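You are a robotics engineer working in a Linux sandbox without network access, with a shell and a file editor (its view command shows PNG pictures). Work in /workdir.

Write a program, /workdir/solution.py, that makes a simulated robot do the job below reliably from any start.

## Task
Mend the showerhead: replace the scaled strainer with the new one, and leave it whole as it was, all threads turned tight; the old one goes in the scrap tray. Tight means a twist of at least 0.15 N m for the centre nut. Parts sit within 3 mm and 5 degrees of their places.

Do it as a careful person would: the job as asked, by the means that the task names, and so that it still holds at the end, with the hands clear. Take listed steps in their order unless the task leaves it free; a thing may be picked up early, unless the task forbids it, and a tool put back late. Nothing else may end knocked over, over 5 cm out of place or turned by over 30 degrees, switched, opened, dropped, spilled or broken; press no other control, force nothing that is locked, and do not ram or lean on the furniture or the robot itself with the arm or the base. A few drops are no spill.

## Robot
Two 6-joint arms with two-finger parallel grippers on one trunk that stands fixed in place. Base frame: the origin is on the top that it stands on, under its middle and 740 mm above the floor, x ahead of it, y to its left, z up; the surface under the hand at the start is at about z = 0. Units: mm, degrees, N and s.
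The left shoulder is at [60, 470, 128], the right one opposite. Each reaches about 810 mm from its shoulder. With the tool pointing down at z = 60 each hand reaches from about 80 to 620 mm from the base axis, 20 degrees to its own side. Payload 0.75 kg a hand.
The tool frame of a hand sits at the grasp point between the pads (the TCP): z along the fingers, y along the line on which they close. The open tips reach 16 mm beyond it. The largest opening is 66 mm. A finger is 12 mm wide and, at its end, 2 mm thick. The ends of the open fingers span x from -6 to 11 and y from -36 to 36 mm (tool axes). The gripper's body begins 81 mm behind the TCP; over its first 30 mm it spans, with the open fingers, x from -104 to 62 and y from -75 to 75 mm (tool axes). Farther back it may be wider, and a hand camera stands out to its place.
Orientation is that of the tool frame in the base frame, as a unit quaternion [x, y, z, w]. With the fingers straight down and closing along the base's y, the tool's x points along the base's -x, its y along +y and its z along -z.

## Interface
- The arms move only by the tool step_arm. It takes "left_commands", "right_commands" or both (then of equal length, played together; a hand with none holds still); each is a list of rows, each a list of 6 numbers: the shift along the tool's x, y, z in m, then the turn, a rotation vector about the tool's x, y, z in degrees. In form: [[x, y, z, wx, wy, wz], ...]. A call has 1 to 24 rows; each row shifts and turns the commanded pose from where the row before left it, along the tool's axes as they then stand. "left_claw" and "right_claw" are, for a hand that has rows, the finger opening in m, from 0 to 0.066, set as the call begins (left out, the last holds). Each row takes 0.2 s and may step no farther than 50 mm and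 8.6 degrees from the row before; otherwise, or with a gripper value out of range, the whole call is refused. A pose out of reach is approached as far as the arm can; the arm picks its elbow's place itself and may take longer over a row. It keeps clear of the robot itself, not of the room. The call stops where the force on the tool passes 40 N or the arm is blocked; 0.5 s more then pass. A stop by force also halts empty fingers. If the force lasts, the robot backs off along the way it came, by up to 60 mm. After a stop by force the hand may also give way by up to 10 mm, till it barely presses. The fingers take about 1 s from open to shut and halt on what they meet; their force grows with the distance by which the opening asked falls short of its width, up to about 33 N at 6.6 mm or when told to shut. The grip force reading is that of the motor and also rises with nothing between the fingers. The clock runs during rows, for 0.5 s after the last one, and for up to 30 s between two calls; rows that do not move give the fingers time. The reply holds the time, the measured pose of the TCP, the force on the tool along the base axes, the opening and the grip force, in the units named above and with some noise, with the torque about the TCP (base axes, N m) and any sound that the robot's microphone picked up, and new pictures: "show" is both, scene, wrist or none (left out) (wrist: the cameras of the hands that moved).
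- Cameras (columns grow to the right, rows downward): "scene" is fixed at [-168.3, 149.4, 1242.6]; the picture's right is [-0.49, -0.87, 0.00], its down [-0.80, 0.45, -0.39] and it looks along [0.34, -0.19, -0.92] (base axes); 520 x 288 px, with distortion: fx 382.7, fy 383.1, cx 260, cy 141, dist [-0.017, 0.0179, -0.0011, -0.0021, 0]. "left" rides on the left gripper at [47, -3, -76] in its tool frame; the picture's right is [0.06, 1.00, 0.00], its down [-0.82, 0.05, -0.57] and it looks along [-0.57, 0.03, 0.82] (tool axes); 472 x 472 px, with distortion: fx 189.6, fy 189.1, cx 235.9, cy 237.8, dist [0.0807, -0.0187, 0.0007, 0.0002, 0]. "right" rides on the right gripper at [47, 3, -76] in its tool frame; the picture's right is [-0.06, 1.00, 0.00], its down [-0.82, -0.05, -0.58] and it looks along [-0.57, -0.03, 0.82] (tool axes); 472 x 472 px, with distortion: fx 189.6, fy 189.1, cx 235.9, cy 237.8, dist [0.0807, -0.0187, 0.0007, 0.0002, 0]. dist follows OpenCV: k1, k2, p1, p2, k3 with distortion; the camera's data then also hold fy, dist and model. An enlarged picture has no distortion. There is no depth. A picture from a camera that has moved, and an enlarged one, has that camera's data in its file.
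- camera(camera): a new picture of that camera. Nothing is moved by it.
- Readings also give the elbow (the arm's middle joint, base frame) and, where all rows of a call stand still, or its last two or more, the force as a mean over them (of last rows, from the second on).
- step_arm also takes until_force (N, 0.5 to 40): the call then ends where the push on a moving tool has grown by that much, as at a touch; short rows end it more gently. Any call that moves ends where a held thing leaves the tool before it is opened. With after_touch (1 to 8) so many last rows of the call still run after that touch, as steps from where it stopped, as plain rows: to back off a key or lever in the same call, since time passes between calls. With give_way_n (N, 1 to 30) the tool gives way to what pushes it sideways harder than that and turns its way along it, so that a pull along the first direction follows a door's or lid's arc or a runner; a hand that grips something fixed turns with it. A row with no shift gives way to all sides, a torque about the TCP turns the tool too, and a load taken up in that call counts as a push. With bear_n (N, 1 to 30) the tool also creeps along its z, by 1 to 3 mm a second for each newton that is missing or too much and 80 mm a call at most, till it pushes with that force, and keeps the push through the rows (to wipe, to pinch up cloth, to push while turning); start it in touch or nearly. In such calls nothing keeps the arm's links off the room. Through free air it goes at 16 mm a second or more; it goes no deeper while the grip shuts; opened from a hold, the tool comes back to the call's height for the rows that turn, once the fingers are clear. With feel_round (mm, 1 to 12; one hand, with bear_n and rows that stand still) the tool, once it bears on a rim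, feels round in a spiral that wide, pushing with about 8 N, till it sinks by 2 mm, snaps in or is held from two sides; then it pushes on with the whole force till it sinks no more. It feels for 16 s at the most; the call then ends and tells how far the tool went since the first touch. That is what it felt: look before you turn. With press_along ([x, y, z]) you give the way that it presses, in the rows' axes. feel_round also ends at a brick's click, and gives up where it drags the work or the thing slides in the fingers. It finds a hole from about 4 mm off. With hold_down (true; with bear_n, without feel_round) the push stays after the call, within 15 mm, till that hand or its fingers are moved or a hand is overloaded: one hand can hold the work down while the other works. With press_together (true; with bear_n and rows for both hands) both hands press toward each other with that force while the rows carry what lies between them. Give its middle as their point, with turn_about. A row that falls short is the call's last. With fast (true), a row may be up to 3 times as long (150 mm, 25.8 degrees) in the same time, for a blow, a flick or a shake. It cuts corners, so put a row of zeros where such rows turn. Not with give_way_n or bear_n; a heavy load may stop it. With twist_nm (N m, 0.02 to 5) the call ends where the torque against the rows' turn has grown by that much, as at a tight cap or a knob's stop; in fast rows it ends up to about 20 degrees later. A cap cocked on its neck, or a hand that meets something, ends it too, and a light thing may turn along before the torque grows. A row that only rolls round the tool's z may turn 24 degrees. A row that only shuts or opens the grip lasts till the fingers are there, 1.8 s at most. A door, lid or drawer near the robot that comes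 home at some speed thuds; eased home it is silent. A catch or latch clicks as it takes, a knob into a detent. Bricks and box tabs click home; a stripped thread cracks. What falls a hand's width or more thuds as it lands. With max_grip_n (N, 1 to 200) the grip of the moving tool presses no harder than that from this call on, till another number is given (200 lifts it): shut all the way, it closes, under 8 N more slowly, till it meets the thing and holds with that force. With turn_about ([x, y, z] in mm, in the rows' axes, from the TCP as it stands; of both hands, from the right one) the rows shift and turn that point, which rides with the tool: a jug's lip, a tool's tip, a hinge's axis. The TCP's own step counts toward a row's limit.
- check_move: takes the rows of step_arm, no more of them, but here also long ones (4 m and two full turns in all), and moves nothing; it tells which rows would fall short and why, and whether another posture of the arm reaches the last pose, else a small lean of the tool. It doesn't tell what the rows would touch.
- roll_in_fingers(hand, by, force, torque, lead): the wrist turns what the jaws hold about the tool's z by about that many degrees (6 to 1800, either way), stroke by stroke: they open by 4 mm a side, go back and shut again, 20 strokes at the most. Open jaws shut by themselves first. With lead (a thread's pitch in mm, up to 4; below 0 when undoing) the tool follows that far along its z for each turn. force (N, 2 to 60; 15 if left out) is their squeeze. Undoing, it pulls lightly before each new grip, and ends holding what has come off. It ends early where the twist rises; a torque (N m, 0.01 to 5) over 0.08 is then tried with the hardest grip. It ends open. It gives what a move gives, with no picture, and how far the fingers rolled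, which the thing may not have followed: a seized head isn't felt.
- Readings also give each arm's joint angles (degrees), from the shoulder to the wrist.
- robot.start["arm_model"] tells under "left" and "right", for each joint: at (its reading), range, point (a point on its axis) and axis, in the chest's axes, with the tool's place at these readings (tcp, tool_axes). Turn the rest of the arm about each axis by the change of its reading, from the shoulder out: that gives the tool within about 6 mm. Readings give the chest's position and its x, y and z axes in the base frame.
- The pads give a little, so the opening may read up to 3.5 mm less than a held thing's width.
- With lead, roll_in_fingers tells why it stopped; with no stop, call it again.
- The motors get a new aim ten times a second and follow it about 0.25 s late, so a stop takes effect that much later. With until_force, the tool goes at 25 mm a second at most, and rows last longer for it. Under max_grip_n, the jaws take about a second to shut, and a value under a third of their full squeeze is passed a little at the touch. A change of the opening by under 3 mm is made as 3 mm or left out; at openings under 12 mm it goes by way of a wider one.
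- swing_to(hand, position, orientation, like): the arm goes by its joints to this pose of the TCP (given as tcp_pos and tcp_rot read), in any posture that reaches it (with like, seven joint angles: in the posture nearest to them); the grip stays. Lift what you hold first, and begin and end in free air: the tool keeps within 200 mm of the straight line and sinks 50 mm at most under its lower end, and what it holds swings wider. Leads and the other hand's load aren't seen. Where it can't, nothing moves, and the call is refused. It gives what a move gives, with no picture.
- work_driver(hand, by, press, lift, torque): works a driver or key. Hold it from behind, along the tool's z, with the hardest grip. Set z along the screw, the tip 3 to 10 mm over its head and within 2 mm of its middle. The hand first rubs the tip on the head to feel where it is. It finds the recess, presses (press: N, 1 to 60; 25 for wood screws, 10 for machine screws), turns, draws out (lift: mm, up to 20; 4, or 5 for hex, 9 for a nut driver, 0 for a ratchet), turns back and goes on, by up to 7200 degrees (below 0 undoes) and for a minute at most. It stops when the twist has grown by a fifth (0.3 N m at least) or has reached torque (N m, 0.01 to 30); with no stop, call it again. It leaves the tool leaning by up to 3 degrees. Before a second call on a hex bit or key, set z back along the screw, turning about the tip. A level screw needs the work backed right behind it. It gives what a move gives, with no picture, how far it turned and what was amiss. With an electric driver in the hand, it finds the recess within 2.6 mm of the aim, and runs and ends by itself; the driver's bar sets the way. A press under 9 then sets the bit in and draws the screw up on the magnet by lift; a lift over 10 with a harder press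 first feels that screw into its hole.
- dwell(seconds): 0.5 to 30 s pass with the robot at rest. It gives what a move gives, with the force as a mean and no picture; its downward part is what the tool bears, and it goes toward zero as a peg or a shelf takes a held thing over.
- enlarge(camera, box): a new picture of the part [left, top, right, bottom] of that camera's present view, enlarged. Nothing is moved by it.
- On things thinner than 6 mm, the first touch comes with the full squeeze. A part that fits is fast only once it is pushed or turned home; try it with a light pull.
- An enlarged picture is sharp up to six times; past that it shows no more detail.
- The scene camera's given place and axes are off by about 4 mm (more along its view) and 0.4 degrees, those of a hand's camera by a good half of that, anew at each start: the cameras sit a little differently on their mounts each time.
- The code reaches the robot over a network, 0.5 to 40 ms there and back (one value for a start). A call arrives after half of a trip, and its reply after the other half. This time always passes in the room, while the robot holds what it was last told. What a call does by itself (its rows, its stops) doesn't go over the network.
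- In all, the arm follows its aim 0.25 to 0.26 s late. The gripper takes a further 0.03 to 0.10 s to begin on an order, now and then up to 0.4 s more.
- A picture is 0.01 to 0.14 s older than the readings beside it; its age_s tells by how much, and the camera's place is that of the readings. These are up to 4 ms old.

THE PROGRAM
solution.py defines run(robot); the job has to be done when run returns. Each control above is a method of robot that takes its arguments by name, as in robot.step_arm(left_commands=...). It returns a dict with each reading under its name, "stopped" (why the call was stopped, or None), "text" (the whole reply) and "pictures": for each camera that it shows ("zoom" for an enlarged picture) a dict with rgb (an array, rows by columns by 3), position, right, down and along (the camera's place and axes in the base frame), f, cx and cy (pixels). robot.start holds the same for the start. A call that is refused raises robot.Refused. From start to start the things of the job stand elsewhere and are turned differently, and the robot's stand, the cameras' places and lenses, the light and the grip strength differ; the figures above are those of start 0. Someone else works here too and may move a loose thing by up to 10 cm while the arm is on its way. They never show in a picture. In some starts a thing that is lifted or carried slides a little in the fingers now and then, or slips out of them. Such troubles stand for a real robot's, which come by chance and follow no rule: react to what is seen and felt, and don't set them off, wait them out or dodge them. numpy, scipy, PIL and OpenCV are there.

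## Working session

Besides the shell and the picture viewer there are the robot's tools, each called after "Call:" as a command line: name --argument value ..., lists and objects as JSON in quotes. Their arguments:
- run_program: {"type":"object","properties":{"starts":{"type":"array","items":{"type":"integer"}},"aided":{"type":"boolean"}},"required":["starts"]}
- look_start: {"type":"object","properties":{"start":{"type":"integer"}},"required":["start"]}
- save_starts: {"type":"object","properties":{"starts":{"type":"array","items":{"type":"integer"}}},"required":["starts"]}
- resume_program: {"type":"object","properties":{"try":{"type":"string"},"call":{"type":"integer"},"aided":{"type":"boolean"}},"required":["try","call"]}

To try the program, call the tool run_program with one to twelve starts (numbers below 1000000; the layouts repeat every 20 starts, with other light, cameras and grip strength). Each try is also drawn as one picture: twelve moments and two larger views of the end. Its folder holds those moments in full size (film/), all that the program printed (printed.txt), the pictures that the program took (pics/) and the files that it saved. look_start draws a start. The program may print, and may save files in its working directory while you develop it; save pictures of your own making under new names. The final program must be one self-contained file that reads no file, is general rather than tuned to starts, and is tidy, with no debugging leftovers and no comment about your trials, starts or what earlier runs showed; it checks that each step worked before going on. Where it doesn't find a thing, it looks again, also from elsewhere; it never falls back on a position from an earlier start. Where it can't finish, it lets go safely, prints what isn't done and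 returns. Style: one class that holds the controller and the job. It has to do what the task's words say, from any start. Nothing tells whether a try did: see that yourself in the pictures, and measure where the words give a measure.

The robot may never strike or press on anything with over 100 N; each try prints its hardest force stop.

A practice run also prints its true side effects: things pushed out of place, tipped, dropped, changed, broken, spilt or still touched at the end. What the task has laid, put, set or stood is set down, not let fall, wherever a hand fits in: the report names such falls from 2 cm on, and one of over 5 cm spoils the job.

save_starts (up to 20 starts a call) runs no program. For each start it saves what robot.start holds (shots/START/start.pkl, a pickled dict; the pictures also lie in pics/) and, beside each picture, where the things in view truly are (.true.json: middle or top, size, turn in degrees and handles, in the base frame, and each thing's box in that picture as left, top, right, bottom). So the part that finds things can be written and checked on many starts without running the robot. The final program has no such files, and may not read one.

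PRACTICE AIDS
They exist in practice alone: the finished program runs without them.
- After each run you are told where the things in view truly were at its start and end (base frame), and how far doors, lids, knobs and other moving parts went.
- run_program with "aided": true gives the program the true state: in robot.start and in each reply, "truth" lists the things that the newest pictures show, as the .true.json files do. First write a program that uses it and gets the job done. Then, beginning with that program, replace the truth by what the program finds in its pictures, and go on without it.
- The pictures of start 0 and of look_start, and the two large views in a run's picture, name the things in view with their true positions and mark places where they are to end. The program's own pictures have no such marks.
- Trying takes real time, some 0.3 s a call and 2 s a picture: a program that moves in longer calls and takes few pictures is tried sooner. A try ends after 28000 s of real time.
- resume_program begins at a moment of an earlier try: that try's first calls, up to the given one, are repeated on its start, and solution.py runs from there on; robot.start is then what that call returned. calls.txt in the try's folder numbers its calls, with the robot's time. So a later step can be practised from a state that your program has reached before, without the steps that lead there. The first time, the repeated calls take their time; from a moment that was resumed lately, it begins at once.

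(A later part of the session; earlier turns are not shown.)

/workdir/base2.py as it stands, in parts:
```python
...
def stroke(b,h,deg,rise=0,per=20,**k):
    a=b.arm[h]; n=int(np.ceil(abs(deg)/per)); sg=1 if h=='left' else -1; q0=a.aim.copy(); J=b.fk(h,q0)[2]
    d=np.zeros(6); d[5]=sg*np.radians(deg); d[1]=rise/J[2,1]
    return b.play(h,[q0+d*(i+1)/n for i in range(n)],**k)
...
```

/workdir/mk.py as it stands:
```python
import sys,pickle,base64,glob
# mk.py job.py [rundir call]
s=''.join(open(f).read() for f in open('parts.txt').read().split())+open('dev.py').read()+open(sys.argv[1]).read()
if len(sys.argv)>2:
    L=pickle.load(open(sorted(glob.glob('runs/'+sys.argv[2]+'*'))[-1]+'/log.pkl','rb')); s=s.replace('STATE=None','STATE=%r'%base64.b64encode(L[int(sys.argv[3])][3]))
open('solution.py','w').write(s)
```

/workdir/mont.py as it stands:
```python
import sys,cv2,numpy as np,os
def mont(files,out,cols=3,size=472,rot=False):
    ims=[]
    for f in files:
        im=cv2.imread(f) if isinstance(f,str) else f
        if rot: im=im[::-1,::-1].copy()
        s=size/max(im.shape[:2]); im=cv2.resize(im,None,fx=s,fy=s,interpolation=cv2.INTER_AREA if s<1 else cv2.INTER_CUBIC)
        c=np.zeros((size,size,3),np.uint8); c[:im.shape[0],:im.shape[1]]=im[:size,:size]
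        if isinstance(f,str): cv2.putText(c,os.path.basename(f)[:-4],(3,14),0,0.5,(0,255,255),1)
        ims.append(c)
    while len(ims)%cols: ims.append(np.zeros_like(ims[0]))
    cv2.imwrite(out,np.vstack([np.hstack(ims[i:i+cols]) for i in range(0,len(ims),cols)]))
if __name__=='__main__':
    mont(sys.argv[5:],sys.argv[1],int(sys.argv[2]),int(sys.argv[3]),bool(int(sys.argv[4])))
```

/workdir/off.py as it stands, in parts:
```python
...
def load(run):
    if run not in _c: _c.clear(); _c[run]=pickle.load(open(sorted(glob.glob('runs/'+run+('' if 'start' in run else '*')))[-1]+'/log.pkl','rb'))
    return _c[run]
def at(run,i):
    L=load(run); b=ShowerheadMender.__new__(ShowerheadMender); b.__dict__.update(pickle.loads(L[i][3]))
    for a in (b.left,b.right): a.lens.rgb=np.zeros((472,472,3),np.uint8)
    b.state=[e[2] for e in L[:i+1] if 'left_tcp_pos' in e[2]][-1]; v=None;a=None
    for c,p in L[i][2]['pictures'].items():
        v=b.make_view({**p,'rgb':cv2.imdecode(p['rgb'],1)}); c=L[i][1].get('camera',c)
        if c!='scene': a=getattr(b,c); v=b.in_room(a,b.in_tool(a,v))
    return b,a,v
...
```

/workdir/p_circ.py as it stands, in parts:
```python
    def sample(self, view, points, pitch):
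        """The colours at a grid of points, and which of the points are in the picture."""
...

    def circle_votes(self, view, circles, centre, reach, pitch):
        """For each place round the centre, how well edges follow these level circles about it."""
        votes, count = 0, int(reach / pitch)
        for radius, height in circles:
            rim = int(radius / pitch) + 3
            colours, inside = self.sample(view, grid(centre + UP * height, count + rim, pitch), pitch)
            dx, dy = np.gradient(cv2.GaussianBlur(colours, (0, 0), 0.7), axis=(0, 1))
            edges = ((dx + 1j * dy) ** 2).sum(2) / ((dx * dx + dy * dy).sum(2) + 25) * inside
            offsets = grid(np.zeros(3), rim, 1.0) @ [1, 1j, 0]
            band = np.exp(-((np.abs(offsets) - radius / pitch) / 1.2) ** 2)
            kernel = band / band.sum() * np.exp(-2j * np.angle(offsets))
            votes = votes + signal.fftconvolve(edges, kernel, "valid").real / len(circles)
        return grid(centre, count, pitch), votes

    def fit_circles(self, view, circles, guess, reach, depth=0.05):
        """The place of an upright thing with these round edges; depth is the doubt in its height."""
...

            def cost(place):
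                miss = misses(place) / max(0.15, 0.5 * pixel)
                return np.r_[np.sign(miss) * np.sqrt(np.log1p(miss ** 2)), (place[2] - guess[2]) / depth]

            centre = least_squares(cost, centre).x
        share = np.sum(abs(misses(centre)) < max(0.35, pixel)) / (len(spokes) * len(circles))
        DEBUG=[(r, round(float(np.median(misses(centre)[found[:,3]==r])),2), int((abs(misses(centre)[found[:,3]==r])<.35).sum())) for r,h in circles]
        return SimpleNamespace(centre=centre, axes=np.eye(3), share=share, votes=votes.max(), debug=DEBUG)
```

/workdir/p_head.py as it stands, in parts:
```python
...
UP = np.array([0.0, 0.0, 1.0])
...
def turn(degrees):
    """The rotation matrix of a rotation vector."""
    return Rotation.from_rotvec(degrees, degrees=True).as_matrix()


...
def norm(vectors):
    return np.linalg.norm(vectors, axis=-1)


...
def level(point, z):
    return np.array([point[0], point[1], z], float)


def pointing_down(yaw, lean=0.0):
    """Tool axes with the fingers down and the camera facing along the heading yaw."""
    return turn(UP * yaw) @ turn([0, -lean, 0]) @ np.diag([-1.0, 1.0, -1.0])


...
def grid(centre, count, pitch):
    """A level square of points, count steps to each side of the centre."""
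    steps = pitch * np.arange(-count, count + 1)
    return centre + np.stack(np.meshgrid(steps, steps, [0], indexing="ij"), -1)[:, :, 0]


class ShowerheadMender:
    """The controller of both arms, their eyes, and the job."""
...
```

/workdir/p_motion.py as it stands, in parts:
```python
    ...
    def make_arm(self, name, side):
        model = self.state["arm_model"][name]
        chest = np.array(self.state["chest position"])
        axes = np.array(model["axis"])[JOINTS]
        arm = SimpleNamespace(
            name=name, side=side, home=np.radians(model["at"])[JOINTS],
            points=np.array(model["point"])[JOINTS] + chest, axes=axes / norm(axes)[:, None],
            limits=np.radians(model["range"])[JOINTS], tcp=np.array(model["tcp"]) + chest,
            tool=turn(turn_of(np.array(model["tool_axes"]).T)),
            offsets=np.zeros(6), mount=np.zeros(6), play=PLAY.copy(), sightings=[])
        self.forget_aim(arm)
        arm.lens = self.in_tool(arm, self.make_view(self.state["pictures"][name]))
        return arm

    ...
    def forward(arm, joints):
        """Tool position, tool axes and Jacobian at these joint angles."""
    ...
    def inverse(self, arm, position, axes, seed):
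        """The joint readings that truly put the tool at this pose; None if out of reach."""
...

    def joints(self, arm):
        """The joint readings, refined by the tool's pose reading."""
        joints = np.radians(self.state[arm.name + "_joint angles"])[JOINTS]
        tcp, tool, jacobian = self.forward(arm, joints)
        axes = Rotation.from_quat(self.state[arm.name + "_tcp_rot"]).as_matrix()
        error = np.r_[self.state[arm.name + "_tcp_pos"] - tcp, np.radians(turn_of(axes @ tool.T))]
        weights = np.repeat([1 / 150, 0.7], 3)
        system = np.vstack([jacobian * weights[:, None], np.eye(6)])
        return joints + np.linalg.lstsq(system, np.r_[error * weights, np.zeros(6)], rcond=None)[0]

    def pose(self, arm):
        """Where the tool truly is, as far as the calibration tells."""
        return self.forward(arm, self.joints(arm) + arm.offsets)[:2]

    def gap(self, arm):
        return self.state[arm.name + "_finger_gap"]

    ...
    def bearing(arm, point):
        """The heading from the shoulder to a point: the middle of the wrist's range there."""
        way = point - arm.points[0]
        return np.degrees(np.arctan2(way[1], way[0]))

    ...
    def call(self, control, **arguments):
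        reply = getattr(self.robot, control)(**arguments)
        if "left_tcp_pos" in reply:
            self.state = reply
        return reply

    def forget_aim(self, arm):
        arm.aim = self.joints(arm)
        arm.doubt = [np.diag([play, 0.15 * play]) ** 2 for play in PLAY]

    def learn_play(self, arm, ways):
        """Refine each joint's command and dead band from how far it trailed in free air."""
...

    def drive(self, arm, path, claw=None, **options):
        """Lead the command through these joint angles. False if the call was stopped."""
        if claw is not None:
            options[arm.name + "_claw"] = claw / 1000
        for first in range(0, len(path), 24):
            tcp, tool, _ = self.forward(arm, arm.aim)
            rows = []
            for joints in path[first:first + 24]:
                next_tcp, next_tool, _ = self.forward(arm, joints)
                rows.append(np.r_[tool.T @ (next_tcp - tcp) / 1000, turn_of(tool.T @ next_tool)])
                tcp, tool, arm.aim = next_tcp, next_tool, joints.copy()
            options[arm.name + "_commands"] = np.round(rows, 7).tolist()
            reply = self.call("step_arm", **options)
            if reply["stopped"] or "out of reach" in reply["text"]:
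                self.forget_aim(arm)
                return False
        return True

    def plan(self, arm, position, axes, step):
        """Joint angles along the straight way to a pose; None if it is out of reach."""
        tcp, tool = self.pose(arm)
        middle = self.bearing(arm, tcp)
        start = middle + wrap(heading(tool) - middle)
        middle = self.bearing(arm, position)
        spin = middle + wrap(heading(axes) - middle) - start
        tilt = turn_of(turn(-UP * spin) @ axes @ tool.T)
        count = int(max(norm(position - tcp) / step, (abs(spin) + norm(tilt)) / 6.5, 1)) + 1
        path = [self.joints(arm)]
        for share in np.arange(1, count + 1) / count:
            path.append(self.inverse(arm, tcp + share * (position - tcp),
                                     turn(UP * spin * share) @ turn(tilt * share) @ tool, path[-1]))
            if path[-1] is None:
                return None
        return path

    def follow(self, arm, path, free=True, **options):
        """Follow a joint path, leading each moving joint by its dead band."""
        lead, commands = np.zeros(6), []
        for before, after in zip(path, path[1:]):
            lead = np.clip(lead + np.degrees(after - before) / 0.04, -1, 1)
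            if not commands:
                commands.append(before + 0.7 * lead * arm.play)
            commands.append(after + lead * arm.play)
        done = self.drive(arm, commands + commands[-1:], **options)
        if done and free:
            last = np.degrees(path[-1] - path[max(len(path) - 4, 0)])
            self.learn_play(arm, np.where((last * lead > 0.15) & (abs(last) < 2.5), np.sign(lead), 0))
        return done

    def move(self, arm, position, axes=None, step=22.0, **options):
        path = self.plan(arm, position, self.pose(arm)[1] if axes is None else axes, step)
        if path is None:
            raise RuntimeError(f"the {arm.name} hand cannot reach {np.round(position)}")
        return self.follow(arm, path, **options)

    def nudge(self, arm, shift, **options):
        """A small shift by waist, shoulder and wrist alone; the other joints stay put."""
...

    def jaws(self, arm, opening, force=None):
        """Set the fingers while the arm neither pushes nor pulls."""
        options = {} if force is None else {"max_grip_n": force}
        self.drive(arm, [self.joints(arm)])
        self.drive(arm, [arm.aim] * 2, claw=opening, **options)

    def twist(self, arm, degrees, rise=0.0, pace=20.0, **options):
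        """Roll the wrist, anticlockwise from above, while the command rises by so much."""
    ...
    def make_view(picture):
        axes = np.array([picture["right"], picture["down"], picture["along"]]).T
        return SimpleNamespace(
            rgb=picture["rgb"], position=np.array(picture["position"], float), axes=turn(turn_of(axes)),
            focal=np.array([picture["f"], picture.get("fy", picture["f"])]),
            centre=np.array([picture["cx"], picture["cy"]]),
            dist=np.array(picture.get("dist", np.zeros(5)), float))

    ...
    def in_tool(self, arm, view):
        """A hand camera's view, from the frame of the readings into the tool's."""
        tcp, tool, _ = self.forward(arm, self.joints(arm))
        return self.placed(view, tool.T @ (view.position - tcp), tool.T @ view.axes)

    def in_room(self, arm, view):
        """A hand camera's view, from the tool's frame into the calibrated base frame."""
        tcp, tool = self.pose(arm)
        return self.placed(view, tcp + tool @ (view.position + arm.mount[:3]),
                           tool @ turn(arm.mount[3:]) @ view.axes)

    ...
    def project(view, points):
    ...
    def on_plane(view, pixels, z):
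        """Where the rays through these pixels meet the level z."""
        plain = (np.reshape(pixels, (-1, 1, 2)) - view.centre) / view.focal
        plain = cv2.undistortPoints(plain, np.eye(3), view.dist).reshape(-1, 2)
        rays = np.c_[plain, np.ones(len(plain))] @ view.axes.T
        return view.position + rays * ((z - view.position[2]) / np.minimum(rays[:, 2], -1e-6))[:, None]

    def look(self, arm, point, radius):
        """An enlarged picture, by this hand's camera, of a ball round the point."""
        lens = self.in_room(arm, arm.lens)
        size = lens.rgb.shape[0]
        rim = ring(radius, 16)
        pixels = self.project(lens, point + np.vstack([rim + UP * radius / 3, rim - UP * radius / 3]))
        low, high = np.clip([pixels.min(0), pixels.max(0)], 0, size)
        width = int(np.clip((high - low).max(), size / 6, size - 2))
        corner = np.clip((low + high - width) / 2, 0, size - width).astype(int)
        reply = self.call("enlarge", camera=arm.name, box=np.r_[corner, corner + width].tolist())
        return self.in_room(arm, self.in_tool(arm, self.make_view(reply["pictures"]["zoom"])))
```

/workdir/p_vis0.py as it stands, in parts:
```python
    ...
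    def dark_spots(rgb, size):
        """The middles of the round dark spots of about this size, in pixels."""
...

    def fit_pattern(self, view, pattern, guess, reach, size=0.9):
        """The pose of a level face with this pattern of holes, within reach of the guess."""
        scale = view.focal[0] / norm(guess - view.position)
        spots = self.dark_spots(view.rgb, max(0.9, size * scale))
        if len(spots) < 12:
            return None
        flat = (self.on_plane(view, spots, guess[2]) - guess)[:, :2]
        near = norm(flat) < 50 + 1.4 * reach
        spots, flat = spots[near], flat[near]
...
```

```bash
cd /workdir && cat > tau.py <<'E'
import sys
from off import *
D=[]
for run in ('012','013'):
  L=load(run)
  for i,(n,k,r,_) in enumerate(L):
    if n!='step_arm' or 'right_commands' not in k or r['stopped']: continue
    b,_,_=at(run,i); a=b.right; q=b.joints(a); p,M,J=b.forward(a,q)
    tau=-(J[:3].T@np.array(r['right_force'])/1000+J[3:].T@np.array(r['right_ft_torque']))
    D.append((int(run),i,np.degrees(a.aim-q),tau,np.degrees(q),np.abs(k['right_commands']).max()>0,len(k['right_commands'])))
lag=np.array([d[2] for d in D]); tau=np.array([d[3] for d in D])
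K=[]
for j in range(6):
    c=np.polyfit(lag[:,j],tau[:,j],1); K.append(c[0]); print(j,c,np.corrcoef(lag[:,j],tau[:,j])[0,1],np.percentile(tau[:,j],[2,10,50,90,98]))
for d in D:
    if d[0]==13 and (62<d[1]<73 or 128<d[1]<165): print(d[1],d[6],d[5],'lag',d[2],'tau',d[3],'q',d[4])
E
python3 tau.py
```

```text
0 [ 1.71 -0.1 ] 0.6765891425270424 [-1.39 -0.62  0.    0.46  0.75]
1 [1.57 0.48] 0.5941033815975477 [-3.2  -2.17  0.03  2.58  9.74]
2 [ 4.19 -0.28] 0.6333938384624653 [-4.8  -2.92  0.24  4.24  6.42]
3 [ 0.36 -0.04] 0.36051230164165016 [-0.37 -0.21 -0.02  0.21  0.43]
4 [-0.04  0.24] -0.00805978015089065 [-2.86 -1.95  0.29  2.61  3.26]
5 [ 0.13 -0.  ] 0.7286899702539945 [-0.19 -0.05  0.    0.04  0.15]
63 13 True lag [-0.06  0.49  0.2   0.01 -0.07  0.51] tau [ 0.03  2.99  3.16 -0.09  0.79  0.01] q [ 65.37  24.67  75.36  -0.59  78.2  117.23]
65 1 True lag [-0.   -0.04  0.07  0.01 -0.09 -0.39] tau [ 0.09 -3.2  -4.83 -0.03 -2.09 -0.01] q [ 65.38  24.71  75.29  -0.6   78.29 117.62]
66 2 False lag [-0.01 -0.02  0.2   0.01 -0.26 -0.07] tau [ 0.14 -1.99 -3.36 -0.1  -1.54 -0.08] q [ 65.38  24.69  75.16  -0.6   78.46 117.3 ]
67 12 True lag [ 0.02 -0.05  0.2   0.21 -0.07 -0.88] tau [ 0.04  0.28  1.26 -0.05  0.69 -0.04] q [  65.35   24.71   75.16   -0.8    78.27 -121.89]
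68 4 True lag [ 0.28  0.63  0.36 -0.01  0.01  0.1 ] tau [-0.31 -1.13 -3.76 -0.21 -2.27  0.03] q [  65.37   25.57   74.8    -0.8    78.95 -121.99]
69 5 True lag [ 0.24 -1.36  0.13  0.01  0.2  -0.  ] tau [ 0.1  -2.01  0.06  0.13  1.16  0.05] q [  65.37   25.26   74.67   -0.8    79.25 -121.99]
71 1 True lag [ 0.01  0.01 -0.01  0.1   0.08 -0.  ] tau [-0.12 -1.8  -2.9  -0.17 -1.6   0.01] q [  65.36   25.25   74.68   -0.91   79.17 -121.99]
72 2 False lag [ 0.17  0.04  0.47  0.31 -0.15  0.  ] tau [0.54 0.86 0.89 0.33 0.26 0.02] q [  65.21   25.22   74.2    -1.11   79.4  -121.99]
130 1 False lag [0. 0. 0. 0. 0. 0.] tau [-0.39  0.22  1.33 -0.22  0.97 -0.04] q [ 66.19  24.52  76.39  -1.02  76.16 114.69]
131 2 False lag [-0.    0.01 -0.02 -0.   -0.04  0.4 ] tau [-0.15  0.6   1.41 -0.14  1.02 -0.03] q [ 66.19  24.52  76.41  -1.01  76.2  114.29]
132 24 True lag [ 0.28  0.48 -0.12  0.09 -0.3   0.16] tau [0.18 1.23 1.96 0.1  0.78 0.01] q [ 65.16  25.91  74.81  -0.68  78.9  -33.38]
133 15 True lag [-0.09 -1.22 -0.15  0.21 -0.11  0.11] tau [-0.01 -0.7   2.24  0.03  2.24 -0.04] q [  65.22   24.6    76.77   -0.9    77.48 -122.41]
134 4 True lag [ 0.35  1.12 -0.35  0.16 -0.19  0.85] tau [ 0.32 -1.09 -4.02  0.19 -2.46  0.01] q [  65.27   24.84   75.85   -0.59   78.11 -122.48]
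135 3 True lag [ 0.18 -0.03  0.17  0.02 -0.59  0.11] tau [ 0.47 -1.95 -3.42  0.05 -1.58 -0.07] q [  65.38   24.87   75.68   -0.61   78.27 -122.59]
136 3 True lag [-0.19  0.    0.07  0.11 -0.3   0.3 ] tau [ 0.02 -0.13 -0.24 -0.09 -0.31 -0.02] q [  65.3    24.87   75.61   -0.72   78.18 -122.89]
137 3 True lag [ 0.29  0.52  0.53  0.02 -0.5   0.13] tau [ 0.26 -1.46 -4.47  0.04 -2.67 -0.03] q [  65.32   25.7    75.08   -0.74   78.67 -123.02]
138 4 True lag [ 0.3  -1.53  0.92  0.15 -0.66  0.38] tau [0.52 0.06 4.34 0.3  3.25 0.04] q [  65.33   24.92   75.67   -0.71   78.04 -122.01]
139 1 True lag [ 0.   -0.01  0.37  0.09 -0.46 -0.04] tau [-0.45 -1.37 -2.99 -0.25 -1.5   0.02] q [  65.32   24.92   75.3    -0.79   78.5  -121.97]
140 2 False lag [ 0.03  0.02  0.5   0.3  -0.94 -0.11] tau [ 0.27 -0.69 -3.28  0.05 -2.43 -0.04] q [  65.3    24.9    75.17   -1.     78.98 -121.9 ]
141 2 True lag [ 0.07  0.02  0.51  0.19 -0.92  0.49] tau [ 0.5   0.33 -0.5   0.2  -0.69 -0.04] q [  65.26   24.9    75.16   -0.9    78.97 -121.5 ]
143 2 True lag [ 0.13  0.03  0.48  0.1  -0.84  0.5 ] tau [ 0.42  2.45  2.66  0.17  0.64 -0.03] q [  65.2    24.89   75.19   -0.81   78.89 -120.52]
145 2 True lag [ 0.12  0.02  0.48  0.21 -0.85 -0.04] tau [ 0.93  0.43  0.85  0.28  0.22 -0.04] q [  65.2    24.9    75.19   -0.91   78.9  -118.97]
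147 2 True lag [ 0.1   0.02  0.49  0.27 -0.82  0.4 ] tau [ 0.44  2.92  3.19  0.27  0.83 -0.01] q [  65.23   24.9    75.18   -0.97   78.87 -118.41]
149 2 True lag [ 0.12  0.03  0.47  0.27 -0.76  0.5 ] tau [ 0.44  2.51  2.89  0.26  0.8  -0.02] q [  65.21   24.89   75.2    -0.98   78.81 -117.51]
151 2 True lag [ 0.14  0.02  0.48  0.27 -0.76  0.77] tau [0.33 2.37 2.85 0.24 0.81 0.03] q [  65.19   24.9    75.19   -0.98   78.8  -116.78]
153 2 True lag [ 0.16 -0.01  0.52  0.28 -0.72  0.87] tau [0.72 2.43 2.91 0.43 0.84 0.15] q [  65.17   24.93   75.15   -0.98   78.77 -115.88]
155 2 True lag [ 0.17 -0.02  0.53  0.28 -0.69  1.11] tau [0.3  2.57 3.01 0.24 0.85 0.19] q [  65.16   24.94   75.14   -0.99   78.74 -115.12]
157 2 True lag [ 0.2  -0.01  0.5   0.26 -0.63  1.39] tau [0.38 2.32 2.55 0.32 0.6  0.22] q [  65.13   24.93   75.17   -0.96   78.68 -114.4 ]
159 2 True lag [ 0.21 -0.02  0.51  0.28 -0.63  1.31] tau [0.58 2.31 2.54 0.4  0.59 0.24] q [  65.12   24.94   75.16   -0.98   78.67 -113.32]
161 2 True lag [ 0.2   0.    0.48  0.29 -0.62  1.51] tau [ 0.57  0.97  0.01  0.33 -0.48  0.28] q [  65.13   24.91   75.19   -1.     78.66 -112.52]
163 2 True lag [ 0.2   0.    0.48  0.29 -0.62  1.6 ] tau [ 0.62  0.09 -2.21  0.47 -1.68  0.33] q [  65.13   24.92   75.19   -1.     78.66 -111.61]
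```

```bash
cd /workdir
cat > j6.py <<'E'
def job(b):
    a=b.a; H=level(b.S,170); y0=b.bearing(a,H); rng=np.random.default_rng(0)
    def nudge1(shift,zeros=1,**k):
        joints=b.joints(a); J=b.forward(a,joints+a.offsets)[2]; ch=np.zeros(6); ch[[0,1,4]]=np.linalg.solve(J[:3,[0,1,4]],shift)
        ch[np.abs(ch)*norm(J[:3].T)<[.2,.4,0,0,.2,0]]=0
        b.drive(a,[joints+ch+np.sign(ch)*a.play]*(1+zeros),**k)
    for yaw in (y0,y0+120):
      M=pointing_down(yaw)
      for name,f in (('old',lambda s:b.nudge(a,s)),('one',nudge1),('one0',lambda s:nudge1(s,0)),('one3',lambda s:nudge1(s,3))):
        b.move(a,H+UP*10,M); b.move(a,H,M,step=3); E=[]
        for i in range(24):
            p=b.pose(a)[0]; q=b.joints(a); s=(H+rng.uniform(-1.2,1.2,3)-p); s[2]*=abs(s[2])>1.5; f(s); e=b.pose(a)[0]-p-s
            E.append(np.r_[turn(-UP*y0)@e,np.degrees(b.joints(a)-q)[2],b.state['right_force'][1]])
        E=np.array(E); print(round(yaw),name,'rms',np.sqrt((E**2).mean(0)),'med',np.median(abs(E),0),'play',np.degrees(a.play)); print('   ',E[:,4].round(0))
E
python3 mk.py j6.py 013 168
```

```text
(no output)
```

Call:
resume_program --try "013_start0" --call 549

```text
start 0: the program ran to its end; ended at 989 s after 208 calls; force stops 0; side effects: none; picture: runs/014_start0/film.png
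truly, at the start (base frame, mm): new strainer middle [292.0, 85.0, 18.0], turned 152.0 degrees; spray plate middle [265.0, -40.0, 97.0], turned -90.0 degrees; centre nut middle [265.0, -40.0, 112.0], turned -90.0 degrees; scrap tray top [345.0, -240.0, 15.0], turned -90.0 degrees; scrap tray middle [345.0, -240.0, 24.0], turned -90.0 degrees; showerhead middle [265.0, -40.0, 63.0], turned -90.0 degrees; showerhead leaflet middle [539.0, -29.0, 133.0], turned -90.0 degrees; showerhead work board middle [275.0, -40.0, 6.0], turned -90.0 degrees
truly, at the end (base frame, mm): spray plate middle [267.0, -41.0, 97.0], turned -94.0 degrees; centre nut middle [267.0, -42.0, 112.0], turned 18.0 degrees; scaled strainer middle [344.0, -237.0, 22.0], turned -90.0 degrees; scrap tray top [345.0, -240.0, 15.0], turned -90.0 degrees; showerhead middle [267.0, -42.0, 63.0], turned -92.0 degrees; showerhead work board middle [275.0, -40.0, 6.0], turned -90.0 degrees; scrap tray middle [345.0, -240.0, 24.0], turned -90.0 degrees; showerhead leaflet middle [539.0, -29.0, 133.0], turned -90.0 degrees
```

```bash
cd /workdir && cut -c1-260 runs/014_start0/out.txt
```

```text
65 old rms [0.65 1.01 1.34 0.15 8.85] med [0.48 0.45 0.64 0.05 8.15] play [0.23 1.07 0.51 0.28 0.23 0.34]
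    [  1.  14. -10.  -9.  11.  -7. -14.  11.  -1. -10.   8.   1.  14.  -8.   9.   4.   8.  -7.   6.  -4. -15.  11.  -3.  -1.]
65 one rms [0.6  0.84 0.78 0.11 7.01] med [0.38 0.55 0.21 0.03 4.9 ] play [0.23 1.08 0.55 0.28 0.24 0.34]
    [-13.   4.  -6.   2.  -4.  10.  -9.  13.  -3.   1.  -5.  -6.  -9. -12.   6.   2.  12.   4.   2.  -9.   1.  -5.   2.   3.]
65 one0 rms [0.54 0.75 0.87 0.13 6.89] med [0.4  0.53 0.25 0.04 4.5 ] play [0.22 1.07 0.57 0.28 0.24 0.34]
    [12. 14.  3. -8. -3. -5.  4. 10.  3.  7.  3. 10.  8. -2.  2.  9. 11.  2.  4. -1.  3. -1. -5. 10.]
65 one3 rms [0.55 0.68 1.1  0.12 6.38] med [0.29 0.23 0.35 0.02 5.2 ] play [0.22 1.07 0.56 0.28 0.25 0.34]
    [ -5.  -0.  -0.  -6.   3.  -8. -14.  -1.   3.  -6.  -8.  -7.   5.  -8.  -0.  -7.   4.  -6.   1.  14.   3.   0.   9.   6.]
185 old rms [0.59 0.7  0.95 0.24 7.1 ] med [0.44 0.5  0.58 0.19 5.  ] play [0.22 1.12 0.52 0.28 0.23 0.34]
    [ -2.   3.  -5.  -7. -10.   2.   0.  -5.   0.  -8.  -4.  -6. -15.   4.  -5.   2. -14.   1.  -7.  -7.  -1. -13.   1. -10.]
185 one rms [0.53 0.99 1.72 0.28 8.95] med [0.32 0.78 1.63 0.11 8.9 ] play [0.22 1.13 0.53 0.28 0.23 0.34]
    [ -5. -11.  -9. -15.  -6. -14. -11.  -8. -12.  -8. -10.  -9.   4.  -2. -12.  -3. -12.  -9.  -1.   3.  10.  11.   2.   1.]
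185 one0 rms [0.54 0.7  0.86 0.13 5.73] med [0.45 0.58 0.32 0.06 4.1 ] play [0.22 1.14 0.56 0.28 0.23 0.34]
    [ -1.  -1.  -6.  -6.  -8. -10.   0.   3.  -4.  -7.   1.  -7.  -6. -13.  -2.   0.   5.   3.  -6.   1.  -2.  -8.  -9.  -2.]
185 one3 rms [0.57 0.94 1.01 0.09 6.49] med [0.38 0.82 0.76 0.02 4.55] play [0.22 1.14 0.55 0.28 0.23 0.34]
    [ -8.   6.  -4.  -8. -11.   5.  -2.   2.  -8.  -4.   4.   3.   2.  -0.   0.   4.  -3.   3.  12.   5.   5. -14.  -6. -10.]
```

```bash
cd /workdir
cat > col.py <<'E'
from off import *
from types import SimpleNamespace
ims=[]
for s in range(20):
    st=pickle.load(open(f'shots/{s}/start.pkl','rb')); b=ShowerheadMender(SimpleNamespace(start=st))
    a=b.left if s%2 else b.right
    v=b.in_room(a,a.lens); c,ins=b.sample(v,grid(np.array([300,0,11.]),110,4),4)
    l=np.log(np.clip(c,0,255)+10); blue=l@[-1,0,1]; gr=l@[-.5,1,-.5]; red=l@[1,-.5,-.5]
    m=(blue>.2)&(abs(gr)<.13)&ins&(l[...,2]>3.6); print(s,np.percentile(blue[m],[2,10,50,90,98]),np.percentile(gr[m],[2,50,98]),np.percentile(red[(red>.5)&ins],[10,50,90]) if ((red>.5)&ins).any() else '', np.median(blue[ins&(c.mean(2)>150)]).round(2))
    im=np.clip(c,0,255).astype(np.uint8)*ins[...,None]; im2=im//2; im2[m]=(0,160,255); im2[(red>.5)&ins&(l@[0,1,-1]<.3)]=(255,0,0)
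    ims.append(np.vstack([im[40:190][::-1,::-1,::-1],im2[40:190][::-1,::-1,::-1]]))
cv2.imwrite('pics/m.png',np.vstack([np.hstack((ims+[ims[0]*0])[i:i+7]) for i in (0,7,14)]))
E
python3 col.py
```

```text
0 [0.21 0.22 0.24 0.26 0.28] [0.01 0.03 0.04] [0.73 0.84 1.09] -0.01
1 [0.22 0.24 0.26 0.28 0.3 ] [0.06 0.07 0.08] [0.72 0.85 1.16] 0.0
2 [0.21 0.23 0.26 0.28 0.29] [0.02 0.04 0.05] [0.7  0.82 1.09] -0.0
3 [0.24 0.29 0.32 0.34 0.35] [0.01 0.03 0.04] [0.7  0.81 1.04] 0.04
4 [0.21 0.23 0.25 0.28 0.29] [0.04 0.06 0.07] [0.66 0.77 1.17] -0.01
5 [0.2  0.21 0.23 0.25 0.27] [0.02 0.03 0.04] [0.65 0.79 1.04] -0.03
6 [0.2  0.21 0.22 0.24 0.25] [0.   0.02 0.03] [0.66 0.79 1.04] -0.17
7 [0.23 0.27 0.3  0.32 0.33] [0.01 0.03 0.04] [0.53 0.7  1.13] 0.04
8 [0.22 0.25 0.27 0.3  0.31] [0.02 0.04 0.05] [0.67 0.78 1.12] 0.01
9 [0.25 0.29 0.32 0.34 0.37] [0.01 0.03 0.05] [0.56 0.8  0.91] 0.05
10 [0.2  0.21 0.24 0.26 0.27] [0.05 0.06 0.07] [0.67 0.79 1.17] -0.06
11 [0.21 0.23 0.25 0.27 0.28] [0.02 0.03 0.04] [0.62 0.73 1.15] -0.01
12 [0.24 0.29 0.32 0.34 0.36] [0.04 0.05 0.06] [0.61 0.72 1.1 ] 0.05
13 [0.2  0.2  0.22 0.24 0.25] [0.02 0.03 0.05] [0.67 0.83 1.27] -0.13
14 [0.23 0.28 0.31 0.34 0.35] [0.   0.02 0.04] [0.67 0.78 1.09] 0.06
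15 [0.2  0.21 0.23 0.25 0.26] [0.02 0.03 0.04] [0.64 0.82 1.21] -0.04
16 [0.23 0.26 0.29 0.32 0.33] [0.04 0.06 0.08] [0.67 0.79 1.11] 0.03
17 [0.25 0.31 0.34 0.36 0.38] [0.03 0.05 0.07] [0.61 0.73 1.01] 0.05
18 [0.23 0.28 0.32 0.34 0.36] [0.02 0.04 0.05] [0.59 0.66 0.98] -0.01
19 [0.2  0.2  0.22 0.23 0.24] [0.04 0.05 0.07] [0.63 0.78 0.97] -0.04
```

View /workdir/pics/m.png

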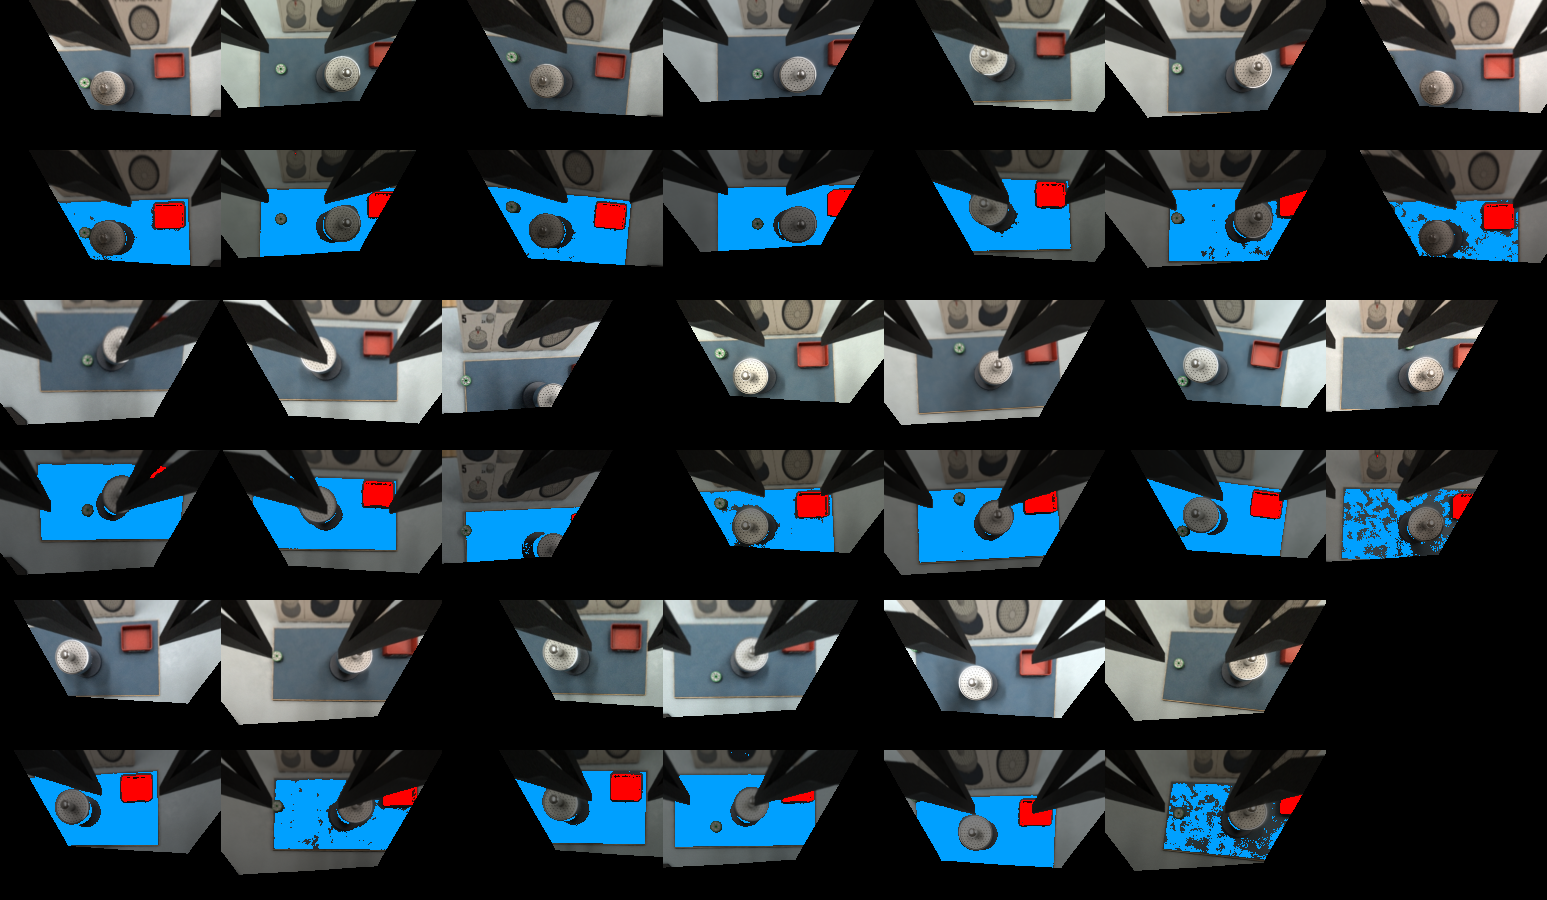

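View /workdir/runs/013_start0/film.png

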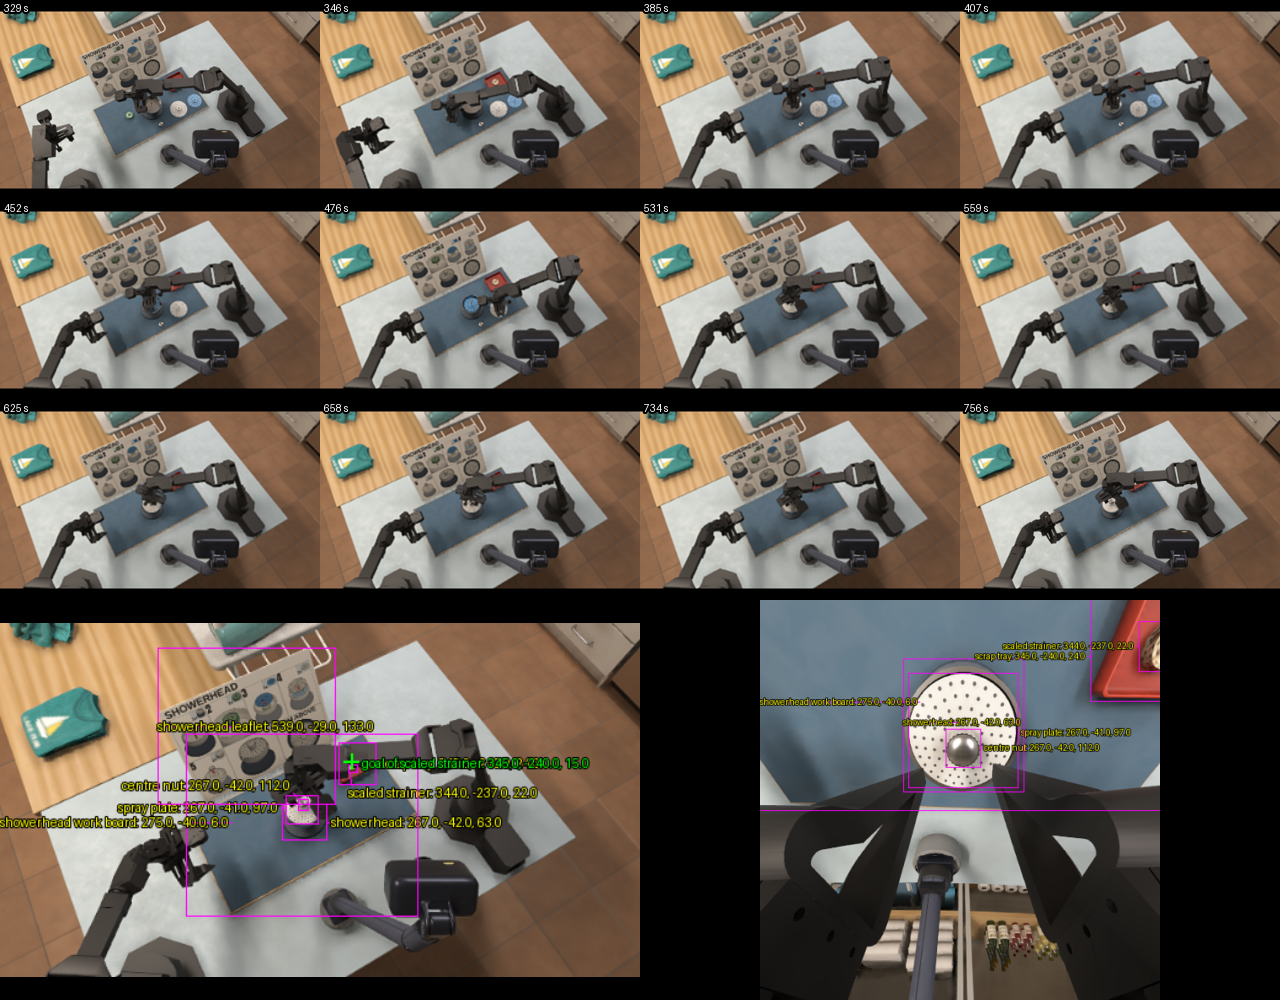

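```bash
cd /workdir && python3 - <<'E'
from off import *
b,a,v=at('011',47)
for z in (30,80,125,140,150,165,200,260,290):
    r=300
    while b.inverse(a,np.array([60+r*.5,-470+r*.866,z]),pointing_down(60),a.home) is not None: r+=2
    r2=300
    while b.inverse(a,np.array([60+r2*.5,-470+r2*.866,z]),pointing_down(60),a.home) is not None and r2>0: r2-=2
    print(z,r2,r,np.degrees(b.inverse(a,np.array([60+(r-2)*.5,-470+(r-2)*.866,z]),pointing_down(60),a.home)))
print(np.degrees(a.limits),a.points)
E
```

```text
30 68 598 [60.01 65.69 18.46 -0.67 94.3  -1.99]
80 0 588 [ 60.01  62.14  15.88  -0.67 100.43  -1.99]
125 0 574 [ 60.01  56.76  17.72  -0.67 103.96  -1.99]
140 0 568 [ 60.01  54.36  19.5   -0.67 104.59  -1.99]
150 0 564 [ 60.01  53.14  19.89  -0.67 105.41  -1.99]
165 0 558 [ 60.01  51.78  19.55  -0.67 107.12  -1.99]
200 0 542 [ 60.01  48.4   19.    -0.67 111.04  -1.99]
260 0 508 [ 60.01  42.66  17.4   -0.68 118.39  -1.99]
290 6 486 [ 60.01  37.91  19.87  -0.68 120.66  -1.99]
[[-175.  175.]
 [-104.   70.]
 [   2.  178.]
 [-175.  175.]
 [-105.  126.]
 [-175.  175.]] [[  60.  -470.1   80.2]
 [  60.  -470.1  128.2]
 [ 110.4 -411.1  424.1]
 [ 238.2 -261.3  459.4]
 [ 302.1 -186.5  477. ]
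 [ 301.3 -187.2  372.3]]
```

```bash
cd /workdir && mkdir -p old && cp p_head.py p_motion.py p_circ.py p_vis0.py old/ && cat > p_head.py <<'E'
"""Mend a showerhead: take it apart, swap the strainer, and put it together again.

Lengths are in mm and angles in degrees, but joint angles in radians. The place of a part is
the middle of its underside. A hold is the pose of a part in the frame of the tool that has it.
"""
from types import SimpleNamespace

import cv2
import numpy as np
from scipy import ndimage, signal
from scipy.optimize import least_squares
from scipy.spatial import cKDTree
from scipy.spatial.transform import Rotation

UP = np.array([0.0, 0.0, 1.0])


def turn(degrees):
    """The rotation matrix of a rotation vector."""
    return Rotation.from_rotvec(degrees, degrees=True).as_matrix()


def turn_of(matrix):
    """The rotation vector of a rotation matrix."""
    return Rotation.from_matrix(matrix).as_rotvec(degrees=True)


def norm(vectors):
    return np.linalg.norm(vectors, axis=-1)


def apart(one, other):
    """The distance between points as seen from above."""
    return norm((one - other)[..., :2])


def wrap(angle, period=360.0):
    return (angle + period / 2) % period - period / 2


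def level(point, z):
    return np.array([point[0], point[1], z], float)


def pointing_down(yaw, lean=0.0):
    """Tool axes with the fingers down and the camera facing along the heading yaw."""
    return turn(UP * yaw) @ turn([0, -lean, 0]) @ np.diag([-1.0, 1.0, -1.0])


def heading(axes):
    return np.degrees(np.arctan2(-axes[0, 1], axes[1, 1]))


def tilt(axes):
    return np.degrees(np.arcsin(min(norm(axes[:2, 2]), 1.0)))


def ring(radius, count):
    angles = 2 * np.pi * np.arange(count) / count
    return radius * np.c_[np.sin(angles), -np.cos(angles), np.zeros(count)]


def grid(centre, count, pitch):
    """A level square of points, count steps to each side of the centre."""
    steps = pitch * np.arange(-count, count + 1)
    return centre + np.stack(np.meshgrid(steps, steps, [0], indexing="ij"), -1)[:, :, 0]


# The robot: its moving joints, their dead bands, and sections through a gripper in tool axes.
JOINTS = [0, 1, 3, 4, 5, 6]
PLAY = np.radians([0.22, 1.05, 0.45, 0.24, 0.22, 0.25])
PAD = 11.0
GRIPPER = np.array([
    [x, y, z] for low, high, half, z in [(-4, 10, 31, 10), (-16, 18, 44, -28), (-27, 27, 53, -55),
                                         (-27, 27, 77, -78), (36, 62, 13, -74), (-120, -65, 30, -93)]
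    for x in np.linspace(low, high, 5) for y in np.linspace(-half, half, 9)])

# Heights in the base frame.
BOARD, TRAY_FLOOR, TRAY_RIM = 11.0, 15.0, 36.0
BOWL_RIM, THREAD_START, STUD_TOP, TRAVEL = 94.0, 110.0, 115.0, 153.0

# The centre nut: lead per turn, wrist stroke, and the twist that it gets in N m.
LEAD, STROKE, TIGHT = 1.0, 270.0, 0.28

# The parts. seat: height of the underside in the showerhead. circles: round edges, as radius and
# height. holes: drilled pattern, which repeats after the angle period. tint: a colour that the top
# must have, as radius, weights on the logarithms of red, green and blue, and least value.
# pads: height of the grip. width: finger gap when held. bias: place along the tool's x.
STRAINER = dict(seat=63.0, radius=20.0, holes=None, pads=8.5, width=38.9, opening=55, force=18, bias=3.0)
DISC = dict(pads=10.5, width=21.7, opening=42, force=25, bias=3.0)
PARTS = dict(
    nut=dict(name="centre nut", seat=104.0, radius=14.0, circles=[(12.8, 14)], holes=None,
             tint=(7, [1, 0, -1], -0.15), pads=7.5, width=25.0, opening=42, force=25, bias=0.8),
    plate=dict(DISC, name="spray plate", seat=90.0, radius=48.0, circles=[(47.8, 3), (12, 14), (3.5, 14)],
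               holes=np.vstack([ring(19, 12), ring(27, 18), ring(35, 24), ring(43, 30)]) + 3 * UP,
               hole=0.9, period=60, tint=(31, [1, 0, -1], -0.2)),
    spreader=dict(DISC, name="water spreader", seat=77.0, radius=40.0, circles=[(39.9, 3), (12, 13), (3.5, 13)],
                  holes=np.vstack([ring(20.95, 12), ring(32.9, 12)]) + 3 * UP,
                  hole=1.9, period=30, tint=(27, [-1, 0, 1], 0.15)),
    old=dict(STRAINER, name="scaled strainer", circles=[(19.6, 13.5), (3.5, 14)], tint=(12, [1, 0, -1], 0.17)),
    new=dict(STRAINER, name="new strainer", circles=[(17, 14), (19.6, 13.5), (7, 14), (3.5, 14)],
             tint=(5.3, [-0.5, 1, -0.5], 0.12)))


class ShowerheadMender:
    """The controller of both arms, their eyes, and the job."""

    def __init__(self, robot):
        self.robot = robot
        self.state = robot.start
        self.left, self.right = self.make_arm("left", 1), self.make_arm("right", -1)
        self.main, self.helper = self.right, self.left
        self.parts = [SimpleNamespace(**sizes, place=None, axes=np.eye(3), yaw=None, fitted=key != "new")
                      for key, sizes in PARTS.items()]
        self.nut, self.plate, self.spreader, self.old, self.new = self.parts
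        self.head = self.tray = None
        self.far_edge = 0.0
        self.nut_height = self.nut.seat
        self.idle_torques = []

E
python3 - <<'E'
s=open('old/p_motion.py').read()
s=s.replace("play=PLAY.copy(), sightings=[])","play=PLAY.copy(), part=None, hold=None)")
s=s.replace('''    def joints(self, arm):''','''    def reaches(self, arm, position, axes):
        seed = arm.home.copy()
        seed[5] = arm.side * np.radians(wrap(heading(axes) - self.bearing(arm, position)))
        return self.inverse(arm, position, axes, seed) is not None

    def joints(self, arm):''')
s=s.replace('''        reply = getattr(self.robot, control)(**arguments)
''','''        try:
            reply = getattr(self.robot, control)(**arguments)
        except self.robot.Refused as refusal:
            raise RuntimeError(f"the robot refused: {refusal}") from refusal
''')
a=s.index("    def drive(");b=s.index("    def plan(")
s=s[:a]+'''    def drive(self, arm, path, claw=None, **options):
        """Lead the command through these joint angles. False if the call was stopped."""
        if claw is not None:
            options[arm.name + "_claw"] = claw / 1000
        for first in range(0, len(path), 24):
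            piece = path[first:first + 24]
            poses = [self.forward(arm, joints)[:2] for joints in [arm.aim] + piece]
            options[arm.name + "_commands"] = np.round([
                np.r_[tool.T @ (next_tcp - tcp) / 1000, turn_of(tool.T @ next_tool)]
                for (tcp, tool), (next_tcp, next_tool) in zip(poses, poses[1:])], 7).tolist()
            reply = self.call("step_arm", **options)
            arm.aim = piece[-1].copy()
            if reply["stopped"] or "out of reach" in reply["text"]:
                self.forget_aim(arm)
                return False
        return True

'''+s[b:]
s=s.replace('''        tilt = turn_of(turn(-UP * spin) @ axes @ tool.T)
        count = int(max(norm(position - tcp) / step, (abs(spin) + norm(tilt)) / 6.5, 1)) + 1''','''        lean = turn_of(turn(-UP * spin) @ axes @ tool.T)
        count = int(max(norm(position - tcp) / step, abs(spin) / 6.5 + norm(lean) / 4.5, 1)) + 1''').replace("turn(tilt * share)","turn(lean * share)")
a=s.index("    def follow(");b=s.index("    def jaws(")
s=s[:a]+'''    def follow(self, arm, commands, ways, **options):
        """Drive the arm, and learn from the joints that ended moving freely these ways."""
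        if not self.drive(arm, commands + commands[-1:], **options):
            raise RuntimeError(self.state["stopped"] or f"the {arm.name} hand fell short")
        self.learn_play(arm, ways)

    def move(self, arm, position, axes=None, step=22.0, free=True, **options):
        """Go straight to a pose, leading each moving joint by its dead band."""
        path = self.plan(arm, position, self.pose(arm)[1] if axes is None else axes, step)
        if path is None:
            raise RuntimeError(f"the {arm.name} hand cannot reach {np.round(position)}")
        lead, commands = np.zeros(6), []
        for before, after in zip(path, path[1:]):
            lead = np.clip(lead + np.degrees(after - before) / 0.04, -1, 1)
            if not commands:
                commands.append(before + 0.7 * lead * arm.play)
            commands.append(after + lead * arm.play)
        last = np.degrees(path[-1] - path[max(len(path) - 4, 0)])
        self.follow(arm, commands, np.sign(lead) * (free & (last * lead > 0.15) & (abs(last) < 2.5)), **options)

    def nudge(self, arm, shift, free=True):
        """Shift the pads a little by waist, shoulder and wrist alone; the other joints stay put."""
        joints = self.joints(arm)
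        _, tool, jacobian = self.forward(arm, joints + arm.offsets)
        levers = jacobian[:3] + np.cross(jacobian[3:].T, tool[:, 2] * PAD).T
        change = np.zeros(6)
        change[[0, 1, 4]] = np.linalg.solve(levers[:, [0, 1, 4]], shift)
        change[np.abs(change) * norm(levers.T) < [0.25, 0.4, 0, 0, 0.2, 0]] = 0
        ways = np.sign(change)
        self.follow(arm, [joints + change + ways * arm.play], ways * (free & (abs(np.degrees(change)) > 0.15)))

    def settle(self, arm, place, axes, offset, across=0.6, height=1.0, tries=12):
        """In free air, work a point of the tool up to a place, as closely as asked."""
        for done in range(tries):
            tcp, tool = self.pose(arm)
            error = place - tcp - tool @ offset
            slack = 1 + max(0.0, 3 * done / tries - 1.5)
            if norm(error[:2]) > 4 or abs(error[2]) > 6 or norm(turn_of(axes @ tool.T)) > 1.5 * slack:
                self.move(arm, place - axes @ offset, axes, step=4.0)
            elif norm(error[:2]) > across * slack or abs(error[2]) > height * slack:
                self.nudge(arm, error * [0.8, 0.8, 0.9 * (abs(error[2]) > 0.7 * height)])
            else:
                return

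    def overhead(self, arm, position, axes):
        """The point for travelling over a position, drawn in a little where the arm is too short."""
        point = level(position, max(position[2], TRAVEL))
        inward = level(arm.points[0] - point, 0) / apart(arm.points[0], point)
        for drawn in range(0, 21, 4):
            if self.reaches(arm, point + drawn * inward, axes):
                return point + drawn * inward
        return point

    def rise(self, arm):
        """Go straight up, clear of everything on the board."""
        tcp, tool = self.pose(arm)
        if tcp[2] < TRAVEL - 5:
            self.move(arm, self.overhead(arm, tcp, tool), step=12.0)

    def withdraw(self, arm):
        """Take a hand out of the way, to its own side."""
        rest = level(arm.points[0] + [190, -40 * arm.side, 0], 260)
        if apart(self.pose(arm)[0], rest) > 30:
            self.rise(arm)
            self.move(arm, rest, pointing_down(self.bearing(arm, rest)), step=30.0)

    def travel(self, arm, position, axes, **options):
        """Go up, across and down to a pose, with the other hand out of the way."""
        self.withdraw(self.left if arm is self.right else self.right)
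        tcp, tool = self.pose(arm)
        if apart(position, tcp) > 6 or norm(turn_of(axes @ tool.T)) > 5:
            self.rise(arm)
            if position[2] < TRAVEL - 5:
                self.move(arm, self.overhead(arm, position, axes), axes, **options)
        self.move(arm, position, axes, step=22.0 if position[2] > TRAVEL - 5 else 12.0, **options)

'''+s[b:]
s=s.replace('''    def look(self, arm, point, radius):''','''    def picture(self, arm):
        reply = self.call("camera", camera=arm.name)
        return self.in_room(arm, self.in_tool(arm, self.make_view(reply["pictures"][arm.name])))

    def look(self, arm, point, radius):''')
open('p_motion.py','w').write(s.rstrip()+"\n\n")

c=open('old/p_circ.py').read(); v=open('old/p_vis0.py').read()
c=''.join(l for l in c.splitlines(True) if 'DEBUG=[' not in l).replace(", votes=votes.max(), debug=DEBUG","").replace("SimpleNamespace(centre=centre","SimpleNamespace(place=centre")
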